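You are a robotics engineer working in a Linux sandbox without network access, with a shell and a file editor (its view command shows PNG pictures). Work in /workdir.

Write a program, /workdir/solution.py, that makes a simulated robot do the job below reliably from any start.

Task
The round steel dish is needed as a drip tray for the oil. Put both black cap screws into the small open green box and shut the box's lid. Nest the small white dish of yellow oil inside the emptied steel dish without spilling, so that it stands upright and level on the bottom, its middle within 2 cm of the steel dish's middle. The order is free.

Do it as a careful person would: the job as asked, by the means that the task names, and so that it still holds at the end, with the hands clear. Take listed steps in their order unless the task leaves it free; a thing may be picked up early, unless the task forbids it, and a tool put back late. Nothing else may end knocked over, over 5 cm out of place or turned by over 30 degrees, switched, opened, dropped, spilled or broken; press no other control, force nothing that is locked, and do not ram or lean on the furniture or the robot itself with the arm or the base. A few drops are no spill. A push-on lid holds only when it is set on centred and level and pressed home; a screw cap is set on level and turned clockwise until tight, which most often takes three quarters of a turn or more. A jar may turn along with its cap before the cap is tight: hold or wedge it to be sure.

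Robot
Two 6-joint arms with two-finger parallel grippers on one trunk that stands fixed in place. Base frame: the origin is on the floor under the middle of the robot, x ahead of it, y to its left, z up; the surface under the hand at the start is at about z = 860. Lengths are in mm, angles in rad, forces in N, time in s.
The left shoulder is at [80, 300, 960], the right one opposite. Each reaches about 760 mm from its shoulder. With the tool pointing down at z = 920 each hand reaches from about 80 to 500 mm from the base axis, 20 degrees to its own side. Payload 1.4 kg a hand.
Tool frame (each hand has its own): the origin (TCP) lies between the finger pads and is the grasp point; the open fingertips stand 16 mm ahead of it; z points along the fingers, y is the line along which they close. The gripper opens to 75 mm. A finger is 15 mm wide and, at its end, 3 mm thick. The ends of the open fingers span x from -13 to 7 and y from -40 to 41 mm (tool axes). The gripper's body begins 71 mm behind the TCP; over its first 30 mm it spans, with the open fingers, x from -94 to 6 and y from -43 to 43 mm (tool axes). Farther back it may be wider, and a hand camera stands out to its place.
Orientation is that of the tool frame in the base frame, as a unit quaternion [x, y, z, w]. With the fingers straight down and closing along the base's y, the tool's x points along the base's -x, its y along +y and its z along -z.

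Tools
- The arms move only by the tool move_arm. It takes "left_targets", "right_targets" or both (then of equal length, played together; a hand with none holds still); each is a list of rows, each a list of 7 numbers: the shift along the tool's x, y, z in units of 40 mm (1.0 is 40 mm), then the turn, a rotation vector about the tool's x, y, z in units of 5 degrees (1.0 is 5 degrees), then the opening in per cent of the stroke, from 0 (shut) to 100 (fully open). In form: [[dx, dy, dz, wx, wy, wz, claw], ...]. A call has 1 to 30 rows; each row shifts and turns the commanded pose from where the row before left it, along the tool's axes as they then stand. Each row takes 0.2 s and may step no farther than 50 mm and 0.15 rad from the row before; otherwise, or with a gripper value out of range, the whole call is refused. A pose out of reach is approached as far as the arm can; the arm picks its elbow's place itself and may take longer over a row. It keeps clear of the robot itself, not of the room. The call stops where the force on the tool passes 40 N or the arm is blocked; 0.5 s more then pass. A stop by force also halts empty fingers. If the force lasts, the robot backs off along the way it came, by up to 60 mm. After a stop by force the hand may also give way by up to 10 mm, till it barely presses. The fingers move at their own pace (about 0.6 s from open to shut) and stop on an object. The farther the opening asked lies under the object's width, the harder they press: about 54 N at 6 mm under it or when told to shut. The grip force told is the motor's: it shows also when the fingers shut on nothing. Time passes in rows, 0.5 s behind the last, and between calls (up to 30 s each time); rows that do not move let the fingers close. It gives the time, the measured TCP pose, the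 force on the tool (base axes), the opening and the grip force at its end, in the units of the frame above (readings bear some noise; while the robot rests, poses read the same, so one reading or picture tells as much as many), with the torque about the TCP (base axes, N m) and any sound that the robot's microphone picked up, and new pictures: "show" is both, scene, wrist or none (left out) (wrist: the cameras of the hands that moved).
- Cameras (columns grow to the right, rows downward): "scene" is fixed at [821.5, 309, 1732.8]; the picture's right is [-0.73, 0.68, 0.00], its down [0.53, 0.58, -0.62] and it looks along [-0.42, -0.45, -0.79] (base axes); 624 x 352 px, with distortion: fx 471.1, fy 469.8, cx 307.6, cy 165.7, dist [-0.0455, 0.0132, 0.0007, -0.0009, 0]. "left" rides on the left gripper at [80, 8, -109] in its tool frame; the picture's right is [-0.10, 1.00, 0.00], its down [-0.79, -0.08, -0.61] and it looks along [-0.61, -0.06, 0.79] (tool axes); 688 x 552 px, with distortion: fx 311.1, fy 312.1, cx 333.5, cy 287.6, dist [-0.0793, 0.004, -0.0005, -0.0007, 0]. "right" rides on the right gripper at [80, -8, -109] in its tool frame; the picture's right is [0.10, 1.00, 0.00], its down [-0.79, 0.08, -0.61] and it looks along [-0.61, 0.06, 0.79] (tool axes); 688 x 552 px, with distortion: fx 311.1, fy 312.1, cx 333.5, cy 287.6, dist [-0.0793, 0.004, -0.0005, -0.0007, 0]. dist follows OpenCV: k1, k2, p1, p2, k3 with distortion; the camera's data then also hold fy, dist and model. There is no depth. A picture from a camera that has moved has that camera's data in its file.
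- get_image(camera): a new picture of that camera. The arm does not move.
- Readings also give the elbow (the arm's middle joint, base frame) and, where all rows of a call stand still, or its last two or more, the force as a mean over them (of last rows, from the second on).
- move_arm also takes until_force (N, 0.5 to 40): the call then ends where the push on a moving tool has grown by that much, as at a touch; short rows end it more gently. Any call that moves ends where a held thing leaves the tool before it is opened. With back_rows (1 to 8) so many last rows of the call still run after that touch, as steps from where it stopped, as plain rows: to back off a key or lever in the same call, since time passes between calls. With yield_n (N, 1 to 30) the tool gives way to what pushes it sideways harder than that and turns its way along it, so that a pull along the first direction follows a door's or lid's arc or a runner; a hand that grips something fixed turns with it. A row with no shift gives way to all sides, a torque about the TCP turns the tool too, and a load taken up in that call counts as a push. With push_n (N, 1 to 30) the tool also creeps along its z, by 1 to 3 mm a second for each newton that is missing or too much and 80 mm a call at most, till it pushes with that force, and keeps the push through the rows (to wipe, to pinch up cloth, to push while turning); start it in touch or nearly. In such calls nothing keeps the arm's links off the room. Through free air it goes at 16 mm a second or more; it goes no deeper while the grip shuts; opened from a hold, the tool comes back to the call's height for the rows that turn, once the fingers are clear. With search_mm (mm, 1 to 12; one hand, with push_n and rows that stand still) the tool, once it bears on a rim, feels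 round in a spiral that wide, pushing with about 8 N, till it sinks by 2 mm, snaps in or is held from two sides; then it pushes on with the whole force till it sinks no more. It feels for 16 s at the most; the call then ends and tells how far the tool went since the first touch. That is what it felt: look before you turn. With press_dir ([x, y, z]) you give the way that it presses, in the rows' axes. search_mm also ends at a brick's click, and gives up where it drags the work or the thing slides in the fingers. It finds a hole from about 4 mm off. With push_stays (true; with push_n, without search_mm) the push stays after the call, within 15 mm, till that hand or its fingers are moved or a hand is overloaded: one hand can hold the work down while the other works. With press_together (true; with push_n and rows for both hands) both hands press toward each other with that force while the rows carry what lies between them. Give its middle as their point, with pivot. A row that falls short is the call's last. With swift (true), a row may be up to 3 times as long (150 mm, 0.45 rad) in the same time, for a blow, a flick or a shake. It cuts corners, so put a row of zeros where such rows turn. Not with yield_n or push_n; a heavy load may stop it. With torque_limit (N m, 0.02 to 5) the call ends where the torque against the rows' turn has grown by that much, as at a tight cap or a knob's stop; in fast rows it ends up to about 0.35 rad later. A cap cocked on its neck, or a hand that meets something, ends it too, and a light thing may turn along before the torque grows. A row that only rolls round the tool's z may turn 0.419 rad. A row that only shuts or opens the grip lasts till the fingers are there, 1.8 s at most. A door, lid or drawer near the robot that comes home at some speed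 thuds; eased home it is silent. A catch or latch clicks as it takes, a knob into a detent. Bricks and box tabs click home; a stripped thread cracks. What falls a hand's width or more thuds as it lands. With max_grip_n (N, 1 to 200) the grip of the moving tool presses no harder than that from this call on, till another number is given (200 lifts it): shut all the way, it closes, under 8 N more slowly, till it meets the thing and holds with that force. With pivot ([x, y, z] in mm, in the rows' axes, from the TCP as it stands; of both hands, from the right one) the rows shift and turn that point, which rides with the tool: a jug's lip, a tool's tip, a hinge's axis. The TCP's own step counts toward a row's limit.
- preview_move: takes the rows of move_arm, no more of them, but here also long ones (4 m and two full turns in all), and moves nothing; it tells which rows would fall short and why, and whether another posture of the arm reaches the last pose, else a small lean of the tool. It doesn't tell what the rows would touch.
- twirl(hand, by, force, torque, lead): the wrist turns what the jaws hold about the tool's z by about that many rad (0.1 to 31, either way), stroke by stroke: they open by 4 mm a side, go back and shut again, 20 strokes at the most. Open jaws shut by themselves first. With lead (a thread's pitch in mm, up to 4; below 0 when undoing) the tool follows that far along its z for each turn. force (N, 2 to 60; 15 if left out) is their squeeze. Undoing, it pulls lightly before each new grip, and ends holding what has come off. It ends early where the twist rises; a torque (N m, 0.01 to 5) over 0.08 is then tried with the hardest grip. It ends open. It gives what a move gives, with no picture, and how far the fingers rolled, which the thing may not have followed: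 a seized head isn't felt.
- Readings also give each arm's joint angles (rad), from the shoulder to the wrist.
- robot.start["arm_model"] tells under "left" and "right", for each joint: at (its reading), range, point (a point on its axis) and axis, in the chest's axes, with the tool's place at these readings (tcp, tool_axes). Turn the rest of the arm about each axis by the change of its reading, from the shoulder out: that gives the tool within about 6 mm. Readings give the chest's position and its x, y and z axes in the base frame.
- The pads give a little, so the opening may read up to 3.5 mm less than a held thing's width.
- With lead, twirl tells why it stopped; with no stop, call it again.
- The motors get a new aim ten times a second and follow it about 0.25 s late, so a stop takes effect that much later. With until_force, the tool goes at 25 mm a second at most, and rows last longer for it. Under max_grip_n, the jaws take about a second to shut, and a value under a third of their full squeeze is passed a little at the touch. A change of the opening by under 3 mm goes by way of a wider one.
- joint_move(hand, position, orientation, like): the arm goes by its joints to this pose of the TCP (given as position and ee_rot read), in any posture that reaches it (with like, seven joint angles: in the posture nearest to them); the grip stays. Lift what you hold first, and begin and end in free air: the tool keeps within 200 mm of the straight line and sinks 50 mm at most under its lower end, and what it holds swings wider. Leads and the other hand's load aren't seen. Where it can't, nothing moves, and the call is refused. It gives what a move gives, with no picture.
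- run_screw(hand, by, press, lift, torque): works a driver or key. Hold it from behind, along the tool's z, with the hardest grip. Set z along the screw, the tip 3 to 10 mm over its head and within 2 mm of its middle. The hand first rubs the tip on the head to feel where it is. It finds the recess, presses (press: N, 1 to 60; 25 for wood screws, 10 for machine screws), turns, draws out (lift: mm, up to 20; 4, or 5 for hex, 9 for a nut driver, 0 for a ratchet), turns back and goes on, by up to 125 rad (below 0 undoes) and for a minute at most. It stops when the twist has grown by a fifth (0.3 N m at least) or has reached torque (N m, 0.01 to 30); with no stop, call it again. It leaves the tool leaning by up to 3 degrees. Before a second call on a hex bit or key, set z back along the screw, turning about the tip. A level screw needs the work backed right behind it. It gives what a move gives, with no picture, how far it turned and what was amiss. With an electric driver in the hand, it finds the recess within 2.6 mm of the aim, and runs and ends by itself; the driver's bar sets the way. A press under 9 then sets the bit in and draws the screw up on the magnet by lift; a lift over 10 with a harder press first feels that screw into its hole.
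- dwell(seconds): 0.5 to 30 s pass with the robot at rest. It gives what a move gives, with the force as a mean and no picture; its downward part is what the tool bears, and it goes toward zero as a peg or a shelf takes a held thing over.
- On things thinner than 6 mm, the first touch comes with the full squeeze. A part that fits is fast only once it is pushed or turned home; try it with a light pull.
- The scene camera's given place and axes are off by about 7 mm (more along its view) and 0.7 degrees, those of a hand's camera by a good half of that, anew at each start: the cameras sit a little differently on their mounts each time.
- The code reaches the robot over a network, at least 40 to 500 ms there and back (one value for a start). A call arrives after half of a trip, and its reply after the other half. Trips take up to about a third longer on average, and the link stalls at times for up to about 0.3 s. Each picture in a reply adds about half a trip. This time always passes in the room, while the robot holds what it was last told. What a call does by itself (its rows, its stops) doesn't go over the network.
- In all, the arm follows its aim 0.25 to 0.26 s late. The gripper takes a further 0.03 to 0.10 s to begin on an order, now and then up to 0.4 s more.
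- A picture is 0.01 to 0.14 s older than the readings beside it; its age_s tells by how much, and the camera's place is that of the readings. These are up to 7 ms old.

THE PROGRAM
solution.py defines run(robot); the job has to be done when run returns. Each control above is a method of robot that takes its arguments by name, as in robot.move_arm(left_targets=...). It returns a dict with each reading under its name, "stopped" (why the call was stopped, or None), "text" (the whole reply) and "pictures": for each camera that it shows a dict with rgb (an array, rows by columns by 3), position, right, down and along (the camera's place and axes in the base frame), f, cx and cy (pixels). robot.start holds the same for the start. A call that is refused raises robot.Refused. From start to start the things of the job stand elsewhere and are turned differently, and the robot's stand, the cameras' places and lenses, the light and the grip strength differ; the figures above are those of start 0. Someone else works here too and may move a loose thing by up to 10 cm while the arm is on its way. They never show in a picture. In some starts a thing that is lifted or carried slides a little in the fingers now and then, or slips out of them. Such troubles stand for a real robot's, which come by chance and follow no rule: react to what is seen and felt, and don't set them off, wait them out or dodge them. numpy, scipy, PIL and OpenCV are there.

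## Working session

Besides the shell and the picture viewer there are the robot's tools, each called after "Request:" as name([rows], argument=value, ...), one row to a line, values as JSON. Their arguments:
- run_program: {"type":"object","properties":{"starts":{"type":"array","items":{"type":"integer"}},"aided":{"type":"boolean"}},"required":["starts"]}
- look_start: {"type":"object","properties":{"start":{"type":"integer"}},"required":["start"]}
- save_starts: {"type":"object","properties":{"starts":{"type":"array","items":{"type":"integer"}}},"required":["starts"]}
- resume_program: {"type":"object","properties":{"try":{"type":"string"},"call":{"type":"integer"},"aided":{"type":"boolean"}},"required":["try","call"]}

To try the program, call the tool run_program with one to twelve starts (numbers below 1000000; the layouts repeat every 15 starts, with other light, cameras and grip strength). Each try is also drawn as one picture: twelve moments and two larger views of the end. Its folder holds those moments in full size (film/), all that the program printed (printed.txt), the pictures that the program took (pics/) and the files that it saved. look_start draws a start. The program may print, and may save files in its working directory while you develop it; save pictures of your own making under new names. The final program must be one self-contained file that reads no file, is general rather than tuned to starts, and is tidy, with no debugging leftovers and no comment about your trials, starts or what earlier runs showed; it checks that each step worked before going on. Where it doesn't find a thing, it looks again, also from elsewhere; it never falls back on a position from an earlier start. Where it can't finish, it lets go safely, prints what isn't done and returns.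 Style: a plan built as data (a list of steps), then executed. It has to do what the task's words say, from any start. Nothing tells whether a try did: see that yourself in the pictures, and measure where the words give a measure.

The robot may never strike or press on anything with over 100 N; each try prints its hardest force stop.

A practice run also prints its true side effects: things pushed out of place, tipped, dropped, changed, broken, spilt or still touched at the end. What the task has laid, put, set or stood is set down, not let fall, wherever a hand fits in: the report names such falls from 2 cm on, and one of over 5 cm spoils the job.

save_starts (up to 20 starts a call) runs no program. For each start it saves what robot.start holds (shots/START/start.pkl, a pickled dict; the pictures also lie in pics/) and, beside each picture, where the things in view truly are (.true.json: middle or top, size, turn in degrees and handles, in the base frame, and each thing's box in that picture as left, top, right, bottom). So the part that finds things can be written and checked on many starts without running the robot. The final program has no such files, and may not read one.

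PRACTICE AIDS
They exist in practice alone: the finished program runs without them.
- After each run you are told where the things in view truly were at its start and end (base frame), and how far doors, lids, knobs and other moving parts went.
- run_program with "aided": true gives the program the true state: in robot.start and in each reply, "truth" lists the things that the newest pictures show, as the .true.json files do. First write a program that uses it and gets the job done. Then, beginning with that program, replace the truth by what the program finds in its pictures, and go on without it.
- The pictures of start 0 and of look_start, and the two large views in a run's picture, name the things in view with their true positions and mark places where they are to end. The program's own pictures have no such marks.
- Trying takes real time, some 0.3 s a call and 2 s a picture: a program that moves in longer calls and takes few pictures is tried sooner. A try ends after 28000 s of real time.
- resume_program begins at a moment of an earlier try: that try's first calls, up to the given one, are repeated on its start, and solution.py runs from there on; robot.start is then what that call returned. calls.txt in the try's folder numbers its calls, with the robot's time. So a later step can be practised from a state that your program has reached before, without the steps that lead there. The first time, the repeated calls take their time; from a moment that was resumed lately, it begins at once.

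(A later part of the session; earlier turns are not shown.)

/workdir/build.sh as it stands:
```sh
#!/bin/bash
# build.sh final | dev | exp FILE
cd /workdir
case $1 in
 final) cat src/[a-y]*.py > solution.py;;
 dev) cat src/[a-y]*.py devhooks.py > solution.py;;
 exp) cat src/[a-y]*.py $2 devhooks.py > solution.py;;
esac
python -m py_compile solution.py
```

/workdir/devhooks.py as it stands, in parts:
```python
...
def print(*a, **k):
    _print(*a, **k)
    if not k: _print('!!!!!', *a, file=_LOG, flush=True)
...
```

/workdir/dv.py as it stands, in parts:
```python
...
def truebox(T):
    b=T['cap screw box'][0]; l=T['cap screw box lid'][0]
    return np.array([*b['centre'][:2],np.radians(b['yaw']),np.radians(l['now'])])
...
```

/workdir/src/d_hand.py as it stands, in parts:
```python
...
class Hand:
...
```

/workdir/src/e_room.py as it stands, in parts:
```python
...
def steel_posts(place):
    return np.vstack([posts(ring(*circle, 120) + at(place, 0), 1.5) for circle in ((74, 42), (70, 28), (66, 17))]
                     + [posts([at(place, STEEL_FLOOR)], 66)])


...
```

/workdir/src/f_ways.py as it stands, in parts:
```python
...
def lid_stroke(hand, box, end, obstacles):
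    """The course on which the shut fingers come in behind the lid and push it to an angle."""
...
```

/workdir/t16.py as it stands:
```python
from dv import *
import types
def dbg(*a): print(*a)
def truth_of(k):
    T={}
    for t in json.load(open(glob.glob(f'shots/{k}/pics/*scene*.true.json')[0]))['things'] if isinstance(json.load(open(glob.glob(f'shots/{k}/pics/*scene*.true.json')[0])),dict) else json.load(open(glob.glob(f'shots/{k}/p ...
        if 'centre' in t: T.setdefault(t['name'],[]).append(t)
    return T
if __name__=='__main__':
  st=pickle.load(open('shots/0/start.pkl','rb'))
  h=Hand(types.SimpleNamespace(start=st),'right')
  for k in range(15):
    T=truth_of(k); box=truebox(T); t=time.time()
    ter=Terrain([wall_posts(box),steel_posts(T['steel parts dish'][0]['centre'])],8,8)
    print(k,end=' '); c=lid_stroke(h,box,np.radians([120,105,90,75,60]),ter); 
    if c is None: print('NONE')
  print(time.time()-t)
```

```bash
cd /workdir && cat src/d_hand.py src/e_room.py
```

```text
# ---------------------------------------------------------------- the hands
# A pose is a position and a matrix whose columns are the tool's axes.

def aim(azimuth, tilt, roll=0.0):
    """Tool axes that lean from straight down toward an azimuth; at no roll the fingers close across it."""
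    return turn(azimuth * UP) @ turn([0, -tilt, 0]) @ np.diag([-1.0, 1.0, -1.0]) @ turn([0, 0, roll])


def spin_between(axes, other):
    return Rotation.from_matrix(axes.T @ other).as_rotvec()


def distance(pose, other):
    """How far two poses lie apart, a turn counted as its arc at 300 mm."""
    return max(np.linalg.norm(other[0] - pose[0]), 300 * np.linalg.norm(spin_between(pose[1], other[1])))


def between(pose, goal, step):
    """Poses on the straight way to a goal, at most a step apart."""
    count, spin = 1 + int(distance(pose, goal) / step), spin_between(pose[1], goal[1])
    return [(pose[0] + share * (goal[0] - pose[0]), pose[1] @ turn(share * spin))
            for share in np.arange(1, count + 1) / count]


def along_edges(points, step=4.0):
    """Points along the open line through some points."""
    return np.vstack([np.linspace(a, b, 2 + int(np.linalg.norm(b - a) / step)) for a, b in zip(points, points[1:])])


def body_parts(width):
    return [block((-94, 10), (-width / 2 - 25, width / 2 + 25), (-62, -90)), block((-94, 10), (-50, 50), (-65, -100))]


def hand_points(width):
    """Points on the fingers, the gripper's body, the camera and the wrist, in the tool frame."""
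    lines = [along_edges(np.array([[cut[x], side * (width / 2 + outer * cut[3]), cut[0]] for cut in FINGER]))
             for side in (-1, 1) for x in (1, 2) for outer in (0, 1)]
    lines += [along_edges(np.array([[x, side * (width / 2 + outer * thick), z] for x, z, thick in HEEL]))
              for side in (-1, 1) for outer in (0, 0.5, 1)]
    lines += [along_edges(np.array([[-6, y, 16], [6, y, 16]])) for y in (-width / 2 - 2, width / 2 + 2)]
    half = max(50, width / 2 + 25)
    lines += [along_edges(np.array([[x, -half, -64], [x, half, -64]]), 10) for x in np.linspace(-94, 10, 8)]
    lines += [ring(22, 0, 12) @ turn(axis) + [88, 0, -116] for axis in np.pi / 2 * np.eye(3)]
    lines += [along_edges(np.array([[10, 0, -110], [80, 0, -110]]), 10)]
    lines += [ring(50, z, 16) + [-44, 0, 0] for z in (-110, -150, -190)]
    return np.vstack(lines)


class Hand:
    def __init__(self, robot, side):
        self.robot, self.side, self.reading = robot, side, robot.start
        self.shoulder = np.array([60.0, 300.0 if side == "left" else -300.0, 960.0])
        self.level, self.levelled_at = np.zeros(3), None
        self.lead, self.expected = np.zeros(6), None
        self.opening, self.load = 75.0, None
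        self.mount = self.find_mount(robot.start["pictures"][side])

    def read_pose(self):
        return (np.array(self.reading[self.side + "_position"], float),
                Rotation.from_quat(self.reading[self.side + "_ee_rot"]).as_matrix())

    @property
    def position(self):
        return self.read_pose()[0] + self.level[2] * UP

    @property
    def axes(self):
        return turn([*self.level[:2], 0]) @ self.read_pose()[1]

    @property
    def pose(self):
        return self.position, self.axes

    @property
    def width(self):
        return self.reading[self.side + "_grip_width"]

    def as_read(self, position, axes):
        return position - self.level[2] * UP, turn([*self.level[:2], 0]).T @ axes

    def azimuth(self, place):
        return np.arctan2(place[1] - self.shoulder[1], place[0] - self.shoulder[0])

    def joints(self, position, axes):
        """The angles of base, upper arm, elbow and the wrist's pitch, swing and roll for a pose as it is read."""
        wrist = position - axes @ WRIST_TO_TOOL - self.shoulder
        out = unit(wrist * [1, 1, 0])
        side = np.cross(UP, out)
        link = unit(axes[:, 2] - side * (axes[:, 2] @ side))
        back, joint = np.cross(link, side), wrist - WRIST_LINK * link - BASE_LINK * out
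        bend = np.arccos(np.clip((joint @ joint - UPPER_ARM ** 2 - FOREARM ** 2) / (2 * UPPER_ARM * FOREARM), -1, 0.96))
        fore = np.arctan2(joint[2], joint @ out) - np.arctan2(np.sin(bend), FOREARM / UPPER_ARM + np.cos(bend))
        return np.array([np.arctan2(out[1], out[0]), fore + bend, bend, fore + np.pi / 2 - np.arctan2(link @ out, -link[2]),
                         np.arcsin(axes[:, 2] @ side), np.arctan2(axes[:, 1] @ back, -axes[:, 0] @ back)])

    def pose_at(self, joints):
        base, upper, bend, pitch, swing, roll = joints
        rise = np.array([0.0, upper, upper - bend, upper - bend - pitch])
        links = np.array([BASE_LINK, UPPER_ARM, FOREARM, WRIST_LINK])
        axes = aim(base, rise[3] + np.pi / 2) @ turn([-swing, 0, 0]) @ turn([0, 0, roll])
        wrist = self.shoulder + links @ np.cos(rise) * heading(base) + links @ np.sin(rise) * UP
        return wrist + axes @ WRIST_TO_TOOL, axes

    def reaches(self, position, axes, least_bend=0.4):
        """Whether the arm takes a pose with its elbow bent and its wrist's joints inside their ranges."""
        _, _, bend, pitch, swing, roll = self.joints(*self.as_read(position, axes))
        return least_bend < bend < 2.2 and -1.2 < pitch < 1.68 and abs(swing) < 1.25 and abs(roll) < 1.95

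    def leaned(self, position, axes):
        """The pose with the tool leaned outward as far as it takes to reach it."""
        outward = np.cross(heading(self.azimuth(position)), UP)
        choices = (turn(lean * outward) @ axes for lean in np.arange(0, 1.2, 0.04))
        return position, next((choice for choice in choices if self.reaches(position, choice)), axes)

    def find_mount(self, picture):
        """The camera's true place and axes in the tool frame, from the outlines of the fingers."""
        view, (position, axes) = View(picture), self.read_pose()
        view.eye = view.pivot = axes.T @ (view.eye - position)
        view.axes, view.level_spread = axes.T @ view.axes, np.full(3, 1e-5)
        view.clear[int(view.lens[1, 2]) + 90:] = False

        def shape(error, eye):
            return [((points - eye) @ turn(error[3:]).T + eye + error[:3], "black") for points in finger_parts(self.width)]

        error = view.fit(shape, np.zeros(9), [4, 4, 4, 0.004, 0.004, 0.004], (20, 14, 10, 8, 5, 3, 2)).state[3:]
        return view.eye - turn(error[3:]).T @ error[:3], turn(error[3:]).T @ view.axes

    def load_parts(self):
        """The convex parts of what is held, in the tool frame."""
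        if self.load is None:
            return []
        if self.load.name == "screw":
            return [points for points, _ in screw_parts(self.load.foot, self.load.axis)]
        return [np.vstack([ring(*circle, 24) for circle in BOWL_WALL]) @ self.load.taken_at[1] + self.load.foot]

    def points(self):
        """Points on the hand and on what it holds, in the tool frame."""
        return np.vstack([hand_points(max(self.opening, self.width)), *self.load_parts()])

    def look(self):
        """A view from the hand, with the hand itself and its load masked."""
        view = View(self.robot.get_image(camera=self.side)["pictures"][self.side])
        position, axes = self.read_pose()
        view.eye, view.axes, view.pivot = position + axes @ self.mount[0], axes @ self.mount[1], position
        doubt = min(0.25 + distance((position, axes), self.levelled_at) / 300, 1.0) if self.levelled_at else 1.0
        view.close, view.level, view.level_spread = True, self.level, doubt * np.array([0.05, 0.05, 8.0])
        parts = finger_parts(self.width) + body_parts(self.width) + self.load_parts()
        view.hide([points @ self.axes.T + self.position for points in parts])
        return view

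    def adopt(self, view, level):
        """Takes over the level that a fit found in a view."""
        self.level = view.level = level
        self.levelled_at = self.read_pose()

    def holds(self):
        return self.width > (1.2 if self.load.name == "bowl" else 6)

    def run_rows(self, rows):
        for first in range(0, len(rows), 30):
            self.reading = self.robot.move_arm(**{self.side + "_targets": rows[first:first + 30]})
            if self.load and not self.holds():
                raise Miss(f"the {self.load.name} slipped out of the fingers")
            if self.reading["stopped"]:
                raise Miss(f"the {self.side} arm was stopped: {self.reading['stopped']}")

    def move(self, poses, pace):
        """Goes through poses in straight lines, at so many mm a row.

        A joint follows only once its command leads it by its play, so that lead is turned where the joint turns."""
        pose = self.read_pose()
        joints = self.joints(*pose)
        if self.expected is not None:
            joints += 0.5 * np.clip(self.expected - joints, -0.01, 0.01)
        commands = [joints + self.lead]
        for goal in (self.as_read(*goal) for goal in poses):
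            for index, step in enumerate(between(pose, goal, pace)):
                need = self.joints(*step) - joints
                moving = (need * self.lead > 0) | (abs(need) > 0.001)
                lead = np.where(moving, np.sign(need) * PLAY, self.lead)
                if index == 0 and np.any(lead != self.lead):
                    commands.append(joints + lead)
                joints, self.lead = joints + need * moving, lead
                commands.append(joints + lead)
            pose = goal
        self.expected, course = joints, [self.pose_at(command) for command in commands]
        course[1:] = [step for pair in zip(course, course[1:]) for step in between(*pair, 44.0)]
        self.run_rows([[*(axes.T @ (goal - position) / 40).tolist(),
                        *(np.degrees(spin_between(axes, goal_axes)) / 5).tolist(), self.opening / 0.75]
                       for (position, axes), (goal, goal_axes) in zip(course, course[1:])])

    def settle(self, pose, within, tries=4):
        """Goes to a pose nearby and makes up for what the soft joints leave of the way."""
        for _ in range(tries):
            if np.linalg.norm(self.position - pose[0]) > within or distance(self.pose, pose) > 8:
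                self.move([pose], 10)

    def grip(self, opening):
        self.opening = float(min(opening, 75))
        self.run_rows([[0.0] * 6 + [self.opening / 0.75]] * 2)

    def take(self, name, foot, axis):
        """Notes what the fingers have got, by its foot and axis in the tool frame."""
        self.load = Load(name, foot, axis, self.pose)

    def release(self, opening):
        self.load = None
        self.grip(opening)

# ---------------------------------------------------------------- keeping clear
# An obstacle is a list of posts: x, y, top and radius.

def posts(points, radius=1.0):
    return np.c_[points, np.full(len(points), radius)]


def steel_posts(place):
    return np.vstack([posts(ring(*circle, 120) + at(place, 0), 1.5) for circle in ((74, 42), (70, 28), (66, 17))]
                     + [posts([at(place, STEEL_FLOOR)], 66)])


def bowl_posts(place):
    return posts([at(place, BOWL_RIM[1] + 1)], BOWL_WALL[0][0])


def screw_posts(foot, axis):
    lying = np.hypot(axis[0], axis[1])
    return np.array([[*(foot + run * axis + radius * lying * UP), radius] for run, radius in
                     ((2, 12), (7, 8), (12, 6.5), (19, 6.5), (26, 6.5), (SCREW_LENGTH - 5 * lying, 6.5))])


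def wall_posts(box):
    foot, axes, _, _ = box_frames(box)
    corners = np.array([[-1, -1], [1, -1], [1, 1], [-1, 1], [-1, -1]]) * [BOX_HALF - 1, BOX_DEPTH - 1]
    walls = along_edges(np.c_[corners, np.full(5, BOX_HEIGHT)], 2) @ axes.T + foot
    return np.vstack([posts(walls, 1.0), posts([at(box, BOX_FLOOR)], 27)])


def lid_posts(box):
    _, _, hinge, lid_axes = box_frames(box)
    across = np.linspace(1 - BOX_HALF, BOX_HALF - 1, 19)
    lid = np.vstack([block(across, np.linspace(0, LID_LENGTH, 15), (0,)),
                     block(across[1:-1], (FLAP_AT,), np.linspace(0, -FLAP_DEPTH, 4))]) @ lid_axes.T + hinge
    return posts(lid)


class Terrain:
    """The heights of the obstacles over the bench, each widened by a margin and raised by a gap."""
    CORNER = np.array([100.0, -800.0])

    def __init__(self, obstacles, margin, gap=0.0):
        self.tops = np.full((1600, 900), BENCH + gap, np.float32)
        every = np.vstack([np.zeros((0, 4)), *obstacles])
        for x, y, top, radius in every[np.argsort(every[:, 2])]:
            middle = np.round(16 * ([x, y] - self.CORNER)).astype(int).tolist()
            cv2.circle(self.tops, middle, int(16 * (radius + margin)), float(top + gap), -1, shift=4)

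    def lowest(self, places, points):
        """The least height, over each of the places, of an origin that carries points which must stay clear."""
        cells = np.round(np.asarray(places)[..., None, :2] + points[:, :2] - self.CORNER).astype(int)
        cells = np.clip(cells, 0, np.array(self.tops.shape[::-1]) - 1)
        return (self.tops[cells[..., 1], cells[..., 0]] - points[:, 2]).max(-1)

    def clears(self, pose, points):
        return pose[0][2] >= self.lowest(pose[0], points @ pose[1].T)
```

```bash
cd /workdir && cat src/f_ways.py
```

```text
# ---------------------------------------------------------------- choosing how to touch the things
# A course is a list of poses; in the first of them the hand hovers and takes its last look.

def raised(pose, height):
    return pose[0] + height * UP, pose[1]


def tool_choices(hand, position, swings, rolls, least_tilt=0.15, more=(0.0,)):
    """Tool axes for each swing off the arm's own direction and each roll, tilted as little as reaches a position."""
    for swing, roll in product(swings, rolls):
        azimuth = hand.azimuth(position) + swing
        tilts = (tilt for tilt in np.arange(least_tilt, 1.35, 0.05) if hand.reaches(position, aim(azimuth, tilt, roll)))
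        for least in islice(tilts, 1):
            yield from (aim(azimuth, least + extra, roll) for extra in more)


def screw_points(foot, axis):
    return np.vstack([points[::2] for points, _ in screw_parts(foot, axis)] + [foot])


def screw_grasp(hand, foot, axis, obstacles):
    """Course and opening that take a screw across its shank or, where it lies, also from end to end."""
    terrains, options = [Terrain(obstacles, margin, 2) for margin in (9, 5, 2)], []
    ways = [(foot + 27 * axis, None, 36)] if axis[2] > 0.9 else [
        (foot + 19 * axis, np.cross(UP, axis), 32), (foot + 16 * axis - 2 * UP, axis, 54)]
    for rank, (point, closing, widest) in enumerate(ways):
        for axes in tool_choices(hand, point + 50 * UP, np.linspace(-0.9, 0.9, 13), (0, -0.45, 0.45, -1.57, 1.57), 0.3):
            askew = abs(axes[2, 1]) if closing is None else np.linalg.norm(np.cross(axes[:, 1], closing))
            pose = point - axes @ SCREW_PAD, axes
            for opening in (widest, widest - 9) if askew < 0.45 and hand.reaches(*pose) else ():
                lifts = [terrain.lowest(pose[0], hand_points(opening) @ axes.T) - pose[0][2] for terrain in terrains]
                cost = 3 * askew + 0.5 * rank + 0.3 * sum(lift > 5 for lift in lifts) + 0.05 * (widest - opening)
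                cost += np.arccos(-axes[2, 2]) + 0.5 * abs(hand.joints(*pose)[4])
                if lifts[-1] < 5:
                    options.append((cost, raised(pose, max(lifts[-1], 0)), opening))
    if not options:
        raise Miss("the fingers find no room at the screw")
    _, pose, hand.opening = min(options, key=lambda option: option[0])
    return [raised(pose, 42), pose]


def screw_seat(hand, box, held, obstacles, inmates):
    """The course of a held screw in through the middle of the box and down at a side, leaving room for the next."""
    foot, box_axes, _, _ = box_frames(box)
    spots = block(np.arange(-12, 13, 3), np.arange(-12, 13, 3), (0,)) @ box_axes.T + foot
    for_hand, fingers = Terrain(obstacles + inmates, 3.5, 2), hand_points(hand.width + RELEASE)
    for_screw = Terrain([wall_posts(box), lid_posts(box)] + inmates, 1, 1)
    ways, costs = [], []
    for axes in tool_choices(hand, at(box, 95), np.linspace(-1.2, 1.2, 17), np.linspace(-1.5, 1.5, 7), more=(0, 0.15, 0.3)):
        screw = screw_points(*held) @ axes.T
        places = spots - (screw.min(0) + screw.max(0)) / 2
        heights = np.maximum(for_hand.lowest(places, fingers @ axes.T), for_screw.lowest(places, screw))
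        falls = heights + screw[:, 2].min() - BENCH - BOX_FLOOR
        ways.append((axes, places, heights, falls))
        costs.append(np.maximum(falls, 4) + 10 * np.hypot(*(axes @ held[1])[:2]) + 4 * abs(hand.joints(foot, axes)[4]))
    if not ways:
        raise Miss("the box is out of reach")
    best, gaps = np.min(costs, 0), np.linalg.norm(spots[:, None] - spots, axis=-1)
    if inmates:
        spot = np.argmin(best - 0.1 * apart(spots.T, inmates[0][0]))
    else:
        pair = np.unravel_index(np.argmin(np.where(gaps > 27, best[:, None] + best - 0.3 * gaps, np.inf)), gaps.shape)
        spot = max(pair, key=lambda index: apart(spots[index], hand.shoulder))
    axes, places, heights, falls = ways[np.argmin(np.array(costs)[:, spot])]
    if falls[spot] > 46:
        raise Miss("the screw cannot be brought low enough into the box")
    door = min(np.flatnonzero(gaps[spot] < 13), key=lambda index: max(falls[index], 42) + apart(spots[index], foot))
    rim = heights[spot] - falls[spot] + BOX_HEIGHT - BOX_FLOOR
    inside = max(rim - 10, heights[door], heights[spot])
    steps = [(door, max(rim + 16, inside + 10)), (door, inside), (spot, inside), (spot, heights[spot])]
    return [(np.r_[places[index, :2], height], axes) for index, height in steps]


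def over_lid(points, spots):
    """How far over each spot of the lid an origin stands when the points it carries touch the lid, in its axes."""
    places = spots[..., None, :] + points[:, :2] - [0, LID_LENGTH / 2]
    over = np.all(abs(places) < [BOX_HALF, LID_LENGTH / 2], -1)
    return np.where(over, 0.5 - points[:, 2], -999.0).max(-1)


def lid_pushes(hand, hinge, lids):
    """Ways to push the lid through its frames, the squarest first: tool axes and the fingertip's places."""
    spots = np.stack(np.meshgrid(np.arange(-30, 31, 5.0), np.arange(20, 56, 5.0), indexing="ij"), -1)
    points, middle, options = hand_points(0) - FINGERTIP, hinge + lids[0] @ [0, 42, 0], []
    for axes in tool_choices(hand, middle, np.linspace(-1.2, 1.2, 13), np.linspace(-1.6, 1.6, 7), more=(0, 0.1, 0.2, 0.35)):
        heights = np.array([over_lid(points @ axes.T @ lid, spots) for lid in lids])
        slope = (maximum_filter(heights, (1, 3, 3)) - minimum_filter(heights, (1, 3, 3))).max(0) / 10
        costs = np.hypot(1, slope) * 42 / np.minimum(spots[..., 1], 42) + abs(spots[..., 0]) / 80 + spots[..., 1] / 100
        costs += 0.3 * np.linalg.norm(spin_between(axes, aim(hand.azimuth(middle), 0.3)))
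        costs[(heights.min(0) < -10) | (heights.max(0) > 45)] = np.inf
        for index in np.argsort(costs[1:-1, 1:-1], None)[:6]:
            i, j = np.add(np.unravel_index(index, costs[1:-1, 1:-1].shape), 1)
            tips = [hinge + lid @ [*spots[i, j], height] for lid, height in zip(lids, heights[:, i, j])]
            options.append((costs[i, j], axes, tips))
    return [option[1:] for option in sorted(options, key=lambda option: option[0]) if option[0] < 4]


def lid_stroke(hand, box, end, obstacles):
    """The course on which the shut fingers come in behind the lid and push it to an angle."""
    hinge, lids = box_frames(box)[2], [box_frames([*box[:3], angle])[3] for angle in np.linspace(box[3], end, 6)]
    pushes, points, walls = lid_pushes(hand, hinge, lids), hand_points(0), Terrain([wall_posts(box)], 4, 4)
    for gap, least_bend in ((14, 0.4), (8, 0.3)):
        around = Terrain(obstacles, gap, gap)
        for axes, tips in pushes:
            behind = tips[0] + gap * lids[0][:, 2]
            course = [(tip - axes @ FINGERTIP, axes) for tip in [behind - 40 * axes[:, 2], behind] + tips]
            if all(hand.reaches(*pose, least_bend) and around.clears(pose, points)
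                   and walls.clears(raised(pose, 20 * (end < 0)), points) for pose in course):
                return course
    raise Miss("the fingers find no way behind the lid")


def pinch_pose(foot, side, flip, lean):
    """The fingers lie along the bowl's wall on one of its sides and lean toward their straight edge."""
    inward = turn(side * UP) @ [-np.cos(BOWL_SLOPE), 0, np.sin(BOWL_SLOPE)]
    down = turn(side * UP) @ [-np.sin(BOWL_SLOPE), 0, -np.cos(BOWL_SLOPE)]
    axes = np.c_[np.cross(flip * inward, down), flip * inward, down] @ turn([0, -lean, 0])
    return foot + PINCH[0] * heading(side) + PINCH[1] * UP - axes @ (FINGERTIP - [0, 0, 2 * lean]), axes


def bowl_pinch(hand, foot, steel, obstacles):
    """The course that pinches the bowl's wall above the oil, so that the bowl can stay level up to the steel dish."""
    terrain, options = Terrain(obstacles, 6, 6), []
    for side, flip, lean in product(np.arange(36) * np.pi / 18, (-1, 1), np.linspace(0.1, 1.0, 10)):
        pose = pinch_pose(foot, side, flip, lean)
        spots = (foot, at(foot, CARRY), at(steel, CARRY), at(steel, STEEL_FLOOR))
        if all(hand.reaches(pose[0] + spot - foot, pose[1], 0.5) for spot in spots):
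            if terrain.clears(pose, hand_points(BOWL_OPENING)):
                options.append((abs(lean - 0.25) + 0.1 * abs(hand.joints(*pose)[4]), pose))
    if not options:
        raise Miss("the bowl cannot be taken so that it stays level")
    pose = min(options, key=lambda option: option[0])[1]
    return [raised(pose, 30), pose]
```

```bash
cd /workdir && cat src/g_job.py
```

```text
# ---------------------------------------------------------------- the job

class Job:
    """What is known of the things, and the steps that work on them. A step that does not work out raises Miss."""

    def __init__(self, robot):
        self.robot, self.left, self.right = robot, Hand(robot, "left"), Hand(robot, "right")
        self.steel = self.bowl = self.box = None
        self.screw, self.other_screws, self.stowed, self.fallen_at = None, [], [], None

    # ---- getting about

    def obstacles(self, *but):
        known = {"steel": (self.steel, steel_posts), "bowl": (self.bowl, bowl_posts),
                 "box": (self.box, wall_posts), "lid": (self.box, lid_posts)}
        return [shape(numbers) for name, (numbers, shape) in known.items() if numbers is not None and name not in but]

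    def travel(self, hand, goal):
        """Goes to a pose, as high on the way as it takes to pass over everything."""
        start = hand.pose
        if distance(start, goal) < 15:
            return hand.settle(goal, 4, 2)
        terrain, points = Terrain(self.obstacles(), 18, 18), hand.points()
        top = max(terrain.lowest(position, points @ axes.T) for position, axes in between(start, goal, 12))
        up, down = (raised(pose, max(top - pose[0][2], 0)) for pose in (start, goal))
        way = between(start, up, 35) + between(up, down, 70) + between(down, goal, 35)[:-1]
        hand.move([hand.leaned(*pose) for pose in way] + [goal], 36)

    def close_in(self, hand, place, plan, look_again):
        """Hovers at the start of a planned course till its thing is seen to stay in its place; gives the course."""
        course = plan()
        for _ in range(6):
            self.travel(hand, course[0])
            before, place = place, look_again()
            shift = np.r_[place[:2] - before[:2], 0]
            course = [(position + shift, axes) for position, axes in course] if apart(place, before) < 12 else plan()
            if apart(place, before) < 4:
                self.travel(hand, course[0])
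                return course
        raise Miss("the thing does not stay in its place")

    # ---- looking

    def views(self, hand, place):
        """Views of a place from straight on, then from either side."""
        for back, aside, height in ((45, 0, 135), (80, 0.7, 170), (80, -0.7, 170)):
            azimuth = hand.azimuth(place) + aside
            pose = hand.leaned(at(place, height) - back * heading(azimuth), aim(azimuth, 0.4))
            least = Terrain(self.obstacles(), 18, 25).lowest(pose[0], hand_points(hand.width) @ pose[1].T)
            self.travel(hand, hand.leaned(*raised(pose, max(least - pose[0][2], 0))))
            yield hand.look()

    def sweep(self, hand):
        """Views of all the bench that a hand reaches."""
        for azimuth in (0.0, 0.45, -0.45, 0.85, -0.85):
            yield next(self.views(hand, hand.shoulder + 560 * heading(azimuth)))

    def floor_at(self, place):
        return STEEL_FLOOR if self.steel is not None and place is not None and apart(place, self.steel) < 70 else 0.0

    def spot(self, view, name, near, hand=None):
        """Seeks a thing in a view; where it is found, notes its numbers and the level of the hand that looked."""
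        floor = np.array([0, 0, self.floor_at(near) if name == "bowl" else 0])
        view.level = view.level - floor
        if name == "box":
            fit = find_box(view, near, LID_ANGLES if near is None else (self.box[3],))
            fit = fit or near is not None and find_box(view, near, LID_ANGLES)
        else:
            fit = find_bowl(view, near) if name == "bowl" else find_steel(view, near)
        view.level = view.level + floor
        if fit:
            setattr(self, name, fit.state[3:])
        if fit and hand:
            hand.adopt(view, fit.state[:3] + floor)
        return bool(fit)

    def scene(self):
        return View(self.robot.get_image(camera="scene")["pictures"]["scene"])

    def sight(self, hand, name):
        """Finds a thing round its last place, else where the scene camera sees it, else anywhere; gives the view."""
        for lead in ("last place", "scene"):
            if self.spot(self.scene(), name, None) if lead == "scene" else getattr(self, name) is not None:
                for view in self.views(hand, getattr(self, name)):
                    if self.spot(view, name, getattr(self, name), hand):
                        return view
        for view in self.sweep(hand):
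            if self.spot(view, name, None, hand):
                return view
        raise Miss(f"the {NAMES[name]} is not to be seen")

    def resight(self, hand, name):
        """A thing's numbers from a look where the hand is, else from above."""
        if not self.spot(hand.look(), name, getattr(self, name), hand):
            self.sight(hand, name)
        return getattr(self, name)

    def spot_screw(self, view, near, within):
        """Notes the screws outside the box that a view shows round a place, and takes the nearest as the next one."""
        view.level_spread, found = np.minimum(view.level_spread, [0.01, 0.01, 2.5]), []
        for floor in (STEEL_FLOOR, 0.0):
            def wanted(place):
                return self.floor_at(place) == floor and apart(place, near) < within and apart(place, self.box) > 37
            found += [(resting_screw(fit.state[3:], floor), fit) for fit in find_screws(view, floor, wanted)]
        if found:
            found.sort(key=lambda item: apart(item[0][0], near))
            self.screw, *self.other_screws = [screw for screw, _ in found]
            self.right.adopt(view, found[0][1].state[:3])
        return bool(found)

    def seek_screw(self, near, within):
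        """Whether a screw is seen round a place from any side; the nearer big thing tells the hand's level."""
        name = min(("steel", "box"), key=lambda name: apart(getattr(self, name), near))
        for view in self.views(self.right, near):
            self.spot(view, name, getattr(self, name), self.right)
            if self.spot_screw(view, near, within):
                return True
        return False

    def resight_screw(self):
        hand, near, view = self.right, self.screw[0], self.right.look()
        if self.floor_at(near):
            self.spot(view, "steel", self.steel, hand)
        if not (self.spot_screw(view, near, 25) or self.seek_screw(near, 130)):
            raise Miss("the screw is gone from its place")
        return self.screw[0]

    # ---- the steps

    def survey(self):
        """Lifts the hands and finds the three big things."""
        for hand in (self.left, self.right):
            hand.move([hand.leaned(*raised(hand.pose, max(BENCH + 140 - hand.position[2], 0)))], 40)
        view = self.scene()
        missing = [name for name in NAMES if not self.spot(view, name, None)]
        for name in missing:
            hand = self.left if name == "bowl" else self.right
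            self.sight(hand, name)
            self.park(hand.side)

    def stow_screw(self, count):
        """Brings the number of screws in the box up to a count."""
        hand = self.right
        while len(self.stowed) < count:
            if hand.load is None and self.find_loose_screw():
                self.pick_screw()
            if hand.load:
                self.seat_screw()

    def find_loose_screw(self):
        """Finds a screw that is still out; tells False if the one that fell can only be in the box."""
        hand = self.right
        hand.opening = 36.0
        if self.fallen_at is not None:
            if self.seek_screw(self.fallen_at, 140 if self.floor_at(self.fallen_at) == 0 else 200):
                return True
            in_box, self.fallen_at = apart(self.fallen_at, self.box) < 60, None
            if in_box:
                self.stowed.append(np.array([0, 0, -15.0]))
                return False
        view = self.sight(hand, "steel")
        near_side = self.steel - 5 * heading(hand.azimuth(self.steel))[:2]
        if self.spot_screw(view, near_side, 75) or self.seek_screw(self.steel, 180):
            return True
        if any(self.spot_screw(view, hand.position, 220) for view in self.sweep(hand)):
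            return True
        raise Miss("no loose screw is to be seen")

    def pick_screw(self):
        hand = self.right

        def plan():
            return screw_grasp(hand, *self.screw, self.obstacles() + [screw_posts(*other) for other in self.other_screws])

        hover, pose = self.close_in(hand, self.screw[0], plan, self.resight_screw)
        self.fallen_at = self.screw[0]
        hand.move([raised(pose, 12)], 10)
        hand.move([pose], 6)
        if hand.position[2] > pose[0][2] + 7:
            raise Miss("a finger came down on something")
        hand.settle(pose, 3)
        hand.grip(0)
        foot, axis = hand.axes.T @ (self.screw[0] - hand.position), hand.axes.T @ self.screw[1]
        lengthwise = abs(axis[1]) > 0.7
        if abs(hand.width - (SCREW_LENGTH - 1 if lengthwise else 2 * SCREW_SHANK - 1)) > 4:
            raise Miss("the fingers did not get the screw")
        middle, axis = (foot + 16 * axis) * [1, 0, 1], unit(axis * ([0, 1, 0] if lengthwise else [1, 0, 1]))
        hand.take("screw", middle - 16 * axis, axis)
        hand.move([raised(hand.pose, 20)], 8)

    def seat_screw(self):
        hand = self.right

        def plan():
            foot, axes, _, _ = box_frames(self.box)
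            inmates = [screw_posts(foot + axes @ spot, UP) for spot in self.stowed]
            return screw_seat(hand, self.box, hand.load[1:3], self.obstacles(), inmates)

        self.sight(hand, "box")
        if self.box[3] < 1.3:
            raise Miss("the box is not open")
        hover, door, *inside = self.close_in(hand, self.box, plan, lambda: self.resight(hand, "box"))
        hand.move([door], 8)
        if hand.position[2] > door[0][2] + 8:
            raise Miss("the screw came down on the box's rim")
        hand.move(inside, 6)
        hand.settle(inside[-1], 3, 2)
        foot, axes, _, _ = box_frames(self.box)
        spot = (hand.position + hand.axes @ hand.load.foot - foot) @ axes
        hand.release(hand.width + RELEASE)
        hand.move([inside[0], door, hover], 10)
        self.fallen_at = foot
        if self.spot_screw(self.sight(hand, "box"), foot, 90):
            raise Miss("the screw did not stay in the box")
        self.stowed.append(np.r_[spot[:2], BOX_FLOOR])
        self.fallen_at = None

    def shut_lid(self):
        """Pushes the lid over in one stroke and home in another, harder each time that it is seen not to be shut."""
        hand, clicked = self.right, False
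        self.sight(hand, "box")
        hand.grip(0)
        for stroke in range(5):
            end = 0.75 if self.box[3] > 1.25 else -0.2 - 0.04 * stroke

            def plan():
                return lid_stroke(hand, self.box, end, self.obstacles("box", "lid"))

            course = self.close_in(hand, self.box, plan, lambda: self.resight(hand, "box"))
            hand.move(course[1:2], 12)
            hand.move(course[2:], 6)
            clicked = clicked or "click" in hand.reading["text"]
            self.box[3] = end + 0.14 if end > 0 else 0.0
            hand.move([raised(course[-1], 25)], 12)
            self.sight(hand, "box")
            if self.box[3] < (0.12 if clicked else 0.04) and end < 0:
                return
        raise Miss("the lid does not go home")

    def nest_bowl(self):
        hand = self.left
        if hand.load is None:
            self.pick_bowl()
        self.seat_bowl()
        self.check_bowl()

    def pick_bowl(self):
        hand = self.left
        hand.opening = BOWL_OPENING
        self.sight(hand, "steel")
        self.sight(hand, "bowl")

        def foot():
            return at(self.bowl, self.floor_at(self.bowl))

        def plan():
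            return bowl_pinch(hand, foot(), self.steel, self.obstacles("bowl"))

        hover, pose = self.close_in(hand, self.bowl, plan, lambda: self.resight(hand, "bowl"))
        hand.move([raised(pose, 13)], 6)
        hand.settle(raised(pose, 13), 3, 2)
        hand.move([pose], 4)
        hand.settle(pose, 2, 3)
        hand.grip(0)
        if not 1.2 < hand.width < 11:
            raise Miss("the fingers did not get the bowl's wall")
        hand.take("bowl", hand.axes.T @ (foot() - hand.position), hand.axes.T @ UP)

    def over(self, place, height):
        """The left hand's pose that holds the bowl level, so high over a place."""
        axes = self.left.load.taken_at[1]
        return at(place, height) - axes @ self.left.load.foot, axes

    def bring_bowl(self):
        """Carries the bowl just over the bench as far as the way is free, and lifts it there to pass the rim."""
        hand = self.left
        start = hand.position + hand.axes @ hand.load.foot
        low = max(self.floor_at(start) + SKIM, start[2] - BENCH)
        terrain, points = Terrain(self.obstacles("bowl"), 15, 4), hand.points()
        way = between(self.over(start, low), self.over(self.steel, low), 5)
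        way = [self.over(start, low), *takewhile(lambda pose: terrain.clears(pose, points), way)]
        for pose, pace in ((way[0], 5), (way[-1], 12), (raised(way[-1], CARRY - low), 8)):
            hand.move([pose], pace)
            hand.settle(pose, 5, 2)

    def seat_bowl(self):
        hand = self.left
        self.bring_bowl()
        for _ in range(5):
            before = self.steel
            hand.move([self.over(before, CARRY)], 12)
            if not self.spot(hand.look(), "steel", before, hand):
                hand.move([self.over(before + 70 * heading(hand.azimuth(before) + 2.4)[:2], CARRY)], 12)
                if not self.spot(hand.look(), "steel", before, hand):
                    raise Miss("the steel dish is not to be seen under the bowl")
            if apart(before, self.steel) < 12:
                break
        hand.settle(self.over(self.steel, CARRY), 4, 2)
        hand.move([self.over(self.steel, STEEL_FLOOR + 10)], 7)
        hand.move([self.over(self.steel, STEEL_FLOOR)], 3)
        self.bowl = self.steel.copy()
        hand.release(BOWL_OPENING)
        hand.move([raised(hand.pose, 40)], 8)

    def check_bowl(self):
        view = self.sight(self.left, "steel")
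        view.level_spread = np.array([0.015, 0.015, 2.0])
        if not self.spot(view, "bowl", self.steel):
            raise Miss("the bowl is not seen standing in the steel dish")
        if apart(self.bowl, self.steel) > 15:
            raise Miss("the bowl stands off the steel dish's middle")

    def park(self, side):
        hand = getattr(self, side)
        self.travel(hand, hand.leaned(hand.shoulder + [330, 0, 50], aim(0, 0.3)))

    # ---- after a miss

    def regroup(self):
        """Notes where a thing has fallen, and frees and lifts a hand that is down among the things."""
        for hand in (self.left, self.right):
            if hand.load and not hand.holds():
                place = hand.position + hand.axes @ hand.load.foot
                if hand.load.name == "bowl":
                    self.bowl = place[:2]
                else:
                    self.fallen_at = place
                hand.load = None
            if hand.load is None and hand.position[2] < BENCH + 90:
                hand.grip(max(hand.width + RELEASE, hand.opening))
                hand.move([raised(hand.pose, 30)], 10)

    def let_go(self):
        """Puts what is still held back where it was taken, and draws both hands back."""
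        for hand in (self.left, self.right):
            if hand.load:
                above = raised(hand.load.taken_at, CARRY)
                hand.move([raised(hand.pose, max(above[0][2] - hand.position[2], 0))], 8)
                self.travel(hand, above) if hand.load.name == "screw" else hand.move([above], 12)
                hand.move([hand.load.taken_at], 6)
                hand.release(hand.width + 20)
            self.park(hand.side)
```

```bash
cd /workdir && cat src/h_run.py; cat devhooks.py; cat t26.py; cat t21.py; cat t25.py
```

```text
# Each step: what it brings about, how, and which earlier step it needs.
Step = namedtuple("Step", "goal action arguments needs")
PLAN = [
    Step("find the things", Job.survey, (), None),
    Step("first screw into the box", Job.stow_screw, (1,), "find the things"),
    Step("second screw into the box", Job.stow_screw, (2,), "first screw into the box"),
    Step("shut the box's lid", Job.shut_lid, (), "second screw into the box"),
    Step("right hand clear", Job.park, ("right",), None),
    Step("nest the bowl of oil in the steel dish", Job.nest_bowl, (), "second screw into the box"),
    Step("left hand clear", Job.park, ("left",), None),
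]
TRIES = 6


def attempt(job, action, *arguments):
    """Runs an action; tells whether it worked."""
    try:
        action(job, *arguments)
        return True
    except (Miss, job.robot.Refused) as trouble:
        print(f"{action.__name__}: {trouble}")
        return False


def carry_out(job, step):
    for _ in range(TRIES):
        if attempt(job, step.action, *step.arguments):
            return True
        attempt(job, Job.regroup)
    attempt(job, Job.let_go)
    return False


def run(robot):
    job, done = Job(robot), {None}
    for step in PLAN:
        if step.needs in done and carry_out(job, step):
            done.add(step.goal)
    undone = [step.goal for step in PLAN if step.goal not in done]
    print("Not done: " + "; ".join(undone) if undone else "The job is done.")

# ---------------------------------------------------------------- DEV HOOKS (not in the final program)
import pickle as _pk, os as _os, traceback as _tb
exec(open('/workdir/drawlib.py').read())
np.set_printoptions(suppress=True, precision=1, linewidth=200, legacy='1.25')
_LOG = open('dbg.txt', 'w'); _N = [0]; _REC = []; _TRUTH = {}
def dbg(*a):
    print(*a, file=_LOG, flush=True)
class _Robot:
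    def __init__(s, r):
        s._r = r; s.start = dict(r.start); s.start['pictures'] = {c: (r.start.get('pictures') or {}).get(c) or r.get_image(camera=c)['pictures'][c] for c in ('scene', 'left', 'right')}; s.Refused = r.Refused; s.n = 0; s.note(r.start)
    def note(s, reply):
        T = {}
        for t in reply.get('truth', []) or []:
            if 'centre' in t: T.setdefault(t['name'], []).append(t)
        _TRUTH.update(T); return T
    def __getattr__(s, k):
        f = getattr(s._r, k)
        def g(**kw):
            reply = f(**kw); s.n += 1; s.note(reply)
            if k == 'move_arm':
                for side in ('left', 'right'):
                    rows = kw.get(side + '_targets')
                    if rows:
                        txt = reply['text']; snd = [l for l in txt.split('\n') if 'sound' in l.lower() or 'heard' in l.lower()]
                        dbg(f"#{s.n} t{reply['time_s']:.1f} {side[0]} {len(rows)}r {np.linalg.norm(np.array(rows)[:,:3].sum(0))*40:.1f}mm ->", np.array(reply[side + '_position']),
                            'F', np.array(reply[side + '_ft_force']), 'w', reply[side + '_grip_width'], reply['stopped'] or '', *snd)
            return reply
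        return g
_look = Hand.look
def _look2(self, *a, **k):
    v = _look(self, *a, **k); _N[0] += 1; v.number = _N[0]
    _pk.dump(dict(rgb=v.rgb.astype(np.float16), clear=np.packbits(v.clear), **{k: getattr(v, k) for k in ('lens', 'eye', 'axes', 'pivot', 'close', 'level', 'level_spread')},
                  pose=self.read_pose(), width=self.width, side=self.side, truth=dict(_TRUTH)), open(f'v{_N[0]:02d}.pkl', 'wb'))
    cv2.imwrite(f'v{_N[0]:02d}.jpg', draw(v, text=f'{_N[0]}'))
    return v
Hand.look = _look2
def _show(v, items):
    n = getattr(v, 'number', 0); v.items = getattr(v, 'items', []) + items
    cv2.imwrite(f'v{n:02d}.jpg', draw(v, v.items, text=f'{n}'))
def _wrap(name, shape):
    f = globals()[name]
    def g(view, *a, **k):
        r = f(view, *a, **k); fits = r if isinstance(r, list) else [r] if r else []
        sh = shape(*a, **k)
        dbg(f"  v{getattr(view, 'number', 0)} {name}", *[f"lv {np.degrees(x.state[:2])} {x.state[2]:.1f} n {x.state[3:5]} {np.degrees(x.state[5:])} m{x.match:.2f}/{x.count}" for x in fits] or ['NONE'])
        _show(view, [(sh, x.state) for x in fits])
        return r
    globals()[name] = g
_wrap('find_steel', lambda *a, **k: steel_shape); _wrap('find_bowl', lambda *a, **k: bowl_shape); _wrap('find_box', lambda *a, **k: box_shape)
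_wrap('find_screws', lambda floor, *a, **k: (lambda n, e: screw_parts(*resting_screw(n, floor))))
def tr(*names):
    for n in names:
        for t in _TRUTH.get(n, []): dbg('   TRUE', n, t['centre'], t.get('yaw', ''), t.get('tilt', ''), t.get('now', ''))
def _short(x): return np.array2string(np.asarray(x), precision=1)
def _plan(name):
    f = globals()[name]
    def g(hand, *a, **k):
        c = f(hand, *a, **k); p, R = c[-1]
        extra = ''
        if name == 'screw_seat': extra = 'fall %.1f' % (p[2] + (screw_points(*a[1]) @ R.T)[:, 2].min() - 862)
        dbg(' ', name, _short(p), 'tilt %.0f' % np.degrees(np.arccos(-R[2, 2])), 'q', _short(np.degrees(hand.joints(p, R)).round()), 'open', hand.opening, extra)
        return c
    globals()[name] = g
for _n in ('screw_grasp', 'screw_seat', 'lid_stroke', 'bowl_pinch'): _plan(_n)
_LAST = {}
_note = _Robot.note
def _note2(s, reply):
    T = _note(s, reply)
    for n in ('cap screw', 'cap screw box', 'cap screw box lid', 'dish of linseed oil', 'steel parts dish'):
        now = [(t['centre'], t.get('yaw', ''), t.get('tilt', ''), t.get('now', '')) for t in T.get(n, [])]
        for x in now:
            if x not in _LAST.get(n, []): dbg('   TRUE', n, *x)
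        if now: _LAST[n] = (_LAST.get(n, []) + now)[-6:]
    return T
_Robot.note = _note2
def _say(name):
    f = getattr(Job, name)
    def g(self, *a):
        dbg('=====', name, *a); return f(self, *a)
    g.__name__ = name; setattr(Job, name, g)
for _n in ('find_loose_screw', 'pick_screw', 'seat_screw', 'pick_bowl', 'seat_bowl', 'check_bowl', 'regroup'): _say(_n)
_print = print
def print(*a, **k):
    _print(*a, **k)
    if not k: _print('!!!!!', *a, file=_LOG, flush=True)
_run = run
def run(robot):
    try: _run(_Robot(robot))
    except Exception: dbg(_tb.format_exc()); raise
from t16 import *
st=pickle.load(open('shots/0/start.pkl','rb'))
class R: start=st
hand=Hand(R,'right'); rng=np.random.default_rng(int(sys.argv[2]))
k=int(sys.argv[1])
T=truth_of(k); box0=truebox(T); steel=np.array(T['steel parts dish'][0]['centre'][:2]); out=[]
for i in range(14):
    lean=rng.normal(0,.05,2); hand.level=np.r_[lean,-160*lean[1]+rng.normal(0,3)]
    box=box0+[rng.normal(3,5),rng.normal(0,5),rng.normal(0,.04),abs(rng.normal(0,.1))]
    try:
        c=lid_stroke(hand,box,.75,[steel_posts(steel)]); _,_,h,L=box_frames(box); s=(c[2][0]+c[2][1]@FINGERTIP-h)@L
        out.append('%d/%d(%d,%d,%d)'%(np.degrees(np.arccos(-c[0][1][2,2])),np.degrees(hand.joints(*c[2])[4]),*s))
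    except Miss: out.append('--')
print(k,' '.join(out))
from t16 import *
import dv
st=pickle.load(open('shots/0/start.pkl','rb'))
class R: start=st
hand=Hand(R,'right')
if sys.argv[1]=='map':
  for d in map(int,sys.argv[2:]):
    row=[]
    for phi in range(-180,180,30):
        box=np.array([60+d*np.cos(.05),-300+d*np.sin(.05),np.radians(90+phi)+.05,2.1])
        t=time.time()
        try:
            c=lid_stroke(hand,box,.75,[]); row.append('%d/%d'%(np.degrees(np.arccos(-c[0][1][2,2])),np.degrees(hand.joints(*c[2])[4])))
        except Miss: row.append('--')
    print(d,row,'%.1fs'%(time.time()-t),flush=True)
else:
  for k in range(15):
    T=truth_of(k); box=truebox(T); steel=np.array(T['steel parts dish'][0]['centre'][:2]); bowl=np.array(T['dish of linseed oil'][0]['centre'][:2])
    c=lid_stroke(hand,box,.75,[steel_posts(steel),bowl_posts(bowl)]); _,_,h,L=box_frames(box)
    print(k,'tilt %.0f'%np.degrees(np.arccos(-c[0][1][2,2])),np.degrees(hand.joints(*c[1])).round(),(c[2][0]+c[2][1]@FINGERTIP-h)@L)
from t16 import *
st=pickle.load(open('shots/0/start.pkl','rb'))
class R: start=st
hand=Hand(R,'right')
mode=sys.argv[1]
for steel in ([480,-50],[580,-50],[580,0],[630,50]):
    steel=np.array(steel,float); az=hand.azimuth(steel)
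    for r in ((40,51) if mode=='stand' else (0,25,42)):
        row=[]
        for k in range(8):
            p=steel+r*heading(az+k*np.pi/4)[:2]
            cell=[]
            for yaw in ([None] if mode=='stand' else [0,.8,1.57] ):
                foot,axis=resting_screw(p if yaw is None else [*p,az+yaw+(np.pi if k%2 else 0)],STEEL_FLOOR)
                try:
                    c=screw_grasp(hand,foot,axis,[steel_posts(steel)]); cell.append('%d'%np.degrees(np.arccos(-c[1][1][2,2])))
                except Miss: cell.append('--')
            row.append('/'.join(cell))
            if r==0 and k==1: break
        print(steel,r,' '.join(row),flush=True)
```

```bash
cd /workdir && cat t16.py; ./build.sh dev; time python t26.py 4 1; python t26.py 4 2
```

```text
from dv import *
import types
def dbg(*a): print(*a)
def truth_of(k):
    T={}
    for t in json.load(open(glob.glob(f'shots/{k}/pics/*scene*.true.json')[0]))['things'] if isinstance(json.load(open(glob.glob(f'shots/{k}/pics/*scene*.true.json')[0])),dict) else json.load(open(glob.glob(f'shots/{k}/pics/*scene*.true.json')[0])):
        if 'centre' in t: T.setdefault(t['name'],[]).append(t)
    return T
if __name__=='__main__':
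  st=pickle.load(open('shots/0/start.pkl','rb'))
  h=Hand(types.SimpleNamespace(start=st),'right')
  for k in range(15):
    T=truth_of(k); box=truebox(T); t=time.time()
    ter=Terrain([wall_posts(box),steel_posts(T['steel parts dish'][0]['centre'])],8,8)
    print(k,end=' '); c=lid_stroke(h,box,np.radians([120,105,90,75,60]),ter); 
    if c is None: print('NONE')
  print(time.time()-t)
4 85/-48(9,45,29) 83/-49(20,45,18) 85/-49(19,40,18) 80/-48(14,44,24) 74/-34(25,44,16) 77/-46(25,39,11) 77/-46(24,44,8) 77/-46(19,45,13) 83/-49(19,44,17) 80/-47(24,45,11) 77/-46(20,40,14) 77/-46(25,40,10) 83/-49(20,45,18) 77/-46(25,44,8)
4 85/-48(5,40,35) 77/-46(25,45,8) 83/-49(20,44,18) 77/-35(24,45,15) -- 83/-49(20,45,17) 77/-33(24,45,10) 83/-49(20,45,18) 80/-48(19,45,18) 83/-49(14,45,20) 77/-46(25,44,10) 85/-49(19,44,15) 77/-46(25,44,7) 83/-49(20,45,18)
real	0m50.465s
user	0m50.366s
sys	0m0.219s
```

```bash
cd /workdir && cat > t27.py <<'E'
from t16 import *
st=pickle.load(open('shots/0/start.pkl','rb'))
class R: start=st
hand=Hand(R,'right'); rng=np.random.default_rng(int(sys.argv[2]))
k=int(sys.argv[1])
T=truth_of(k); box0=truebox(T); steel=np.array(T['steel parts dish'][0]['centre'][:2]); out=[]; bad=[]
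print(box0, steel)
for i in range(int(sys.argv[3])):
    lean=rng.normal(0,.05,2); hand.level=np.r_[lean,-160*lean[1]+rng.normal(0,3)]
    box=box0+[rng.normal(3,7),rng.normal(0,7),rng.normal(0,.06),abs(rng.normal(0,.1))]
    try:
        c=lid_stroke(hand,box,.75,[steel_posts(steel)])
    except Miss:
        bad.append((hand.level,box)); print(np.degrees(hand.level[:2]).round(1),hand.level[2].round(1),(box-box0).round(2),flush=True)
pickle.dump(bad,open(f'bad{k}_{sys.argv[2]}.pkl','wb'))
E
(python t27.py 4 3 40 > o3.txt &  python t27.py 4 4 40 > o4.txt; wait; cat o3.txt o4.txt)
```

```text
[ 684.  -193.     2.     2.1] [580.   0.]
[ 5.8 -7.3] 21.7 [-1.  -3.2 -0.   0.2]
[ 1.9 -8.1] 25.7 [ -3.7 -11.7   0.    0.1]
[ 0.7 -7.1] 22.0 [  6.4 -11.5   0.    0.1]
[ 2.2 -5.8] 13.5 [ 8.   8.1 -0.1  0.1]
[-0.1 -1.1] -2.2 [14.8  5.3  0.1  0.1]
[-1.2 -0.4] 3.7 [ 7.5 11.9 -0.1  0.1]
[-1.4  0.4] 1.4 [10.6  7.3  0.   0.2]
[-0.8 -0.4] 3.5 [-0.9 15.1  0.1  0.2]
[ 3.6 -5.6] 16.0 [ 2.1 -7.3  0.   0.1]
[ 6.5 -1.5] 6.5 [ 4.1  4.3 -0.1  0.2]
[3.7 0.7] -2.9 [ 8.  13.3 -0.   0. ]
[ 684.  -193.     2.     2.1] [580.   0.]
[ 0.4 -4.6] 13.6 [ 4.7 11.   0.   0.1]
[-0.7 -4.8] 7.8 [-3.8 -0.6  0.1  0.2]
[-3.4 -0. ] -2.1 [11.8  1.1  0.   0.1]
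[ 1.7 -0. ] -0.7 [11.3  0.8 -0.1  0. ]
[-0.6  2.8] -8.0 [16.3  1.5 -0.2  0. ]
[2.2 0.1] -9.0 [13.9  7.3 -0.   0. ]
[0.7 1.8] -4.0 [15.9 15.4  0.   0. ]
[-0.7 -5.2] 17.1 [2.9 7.5 0.  0. ]
```

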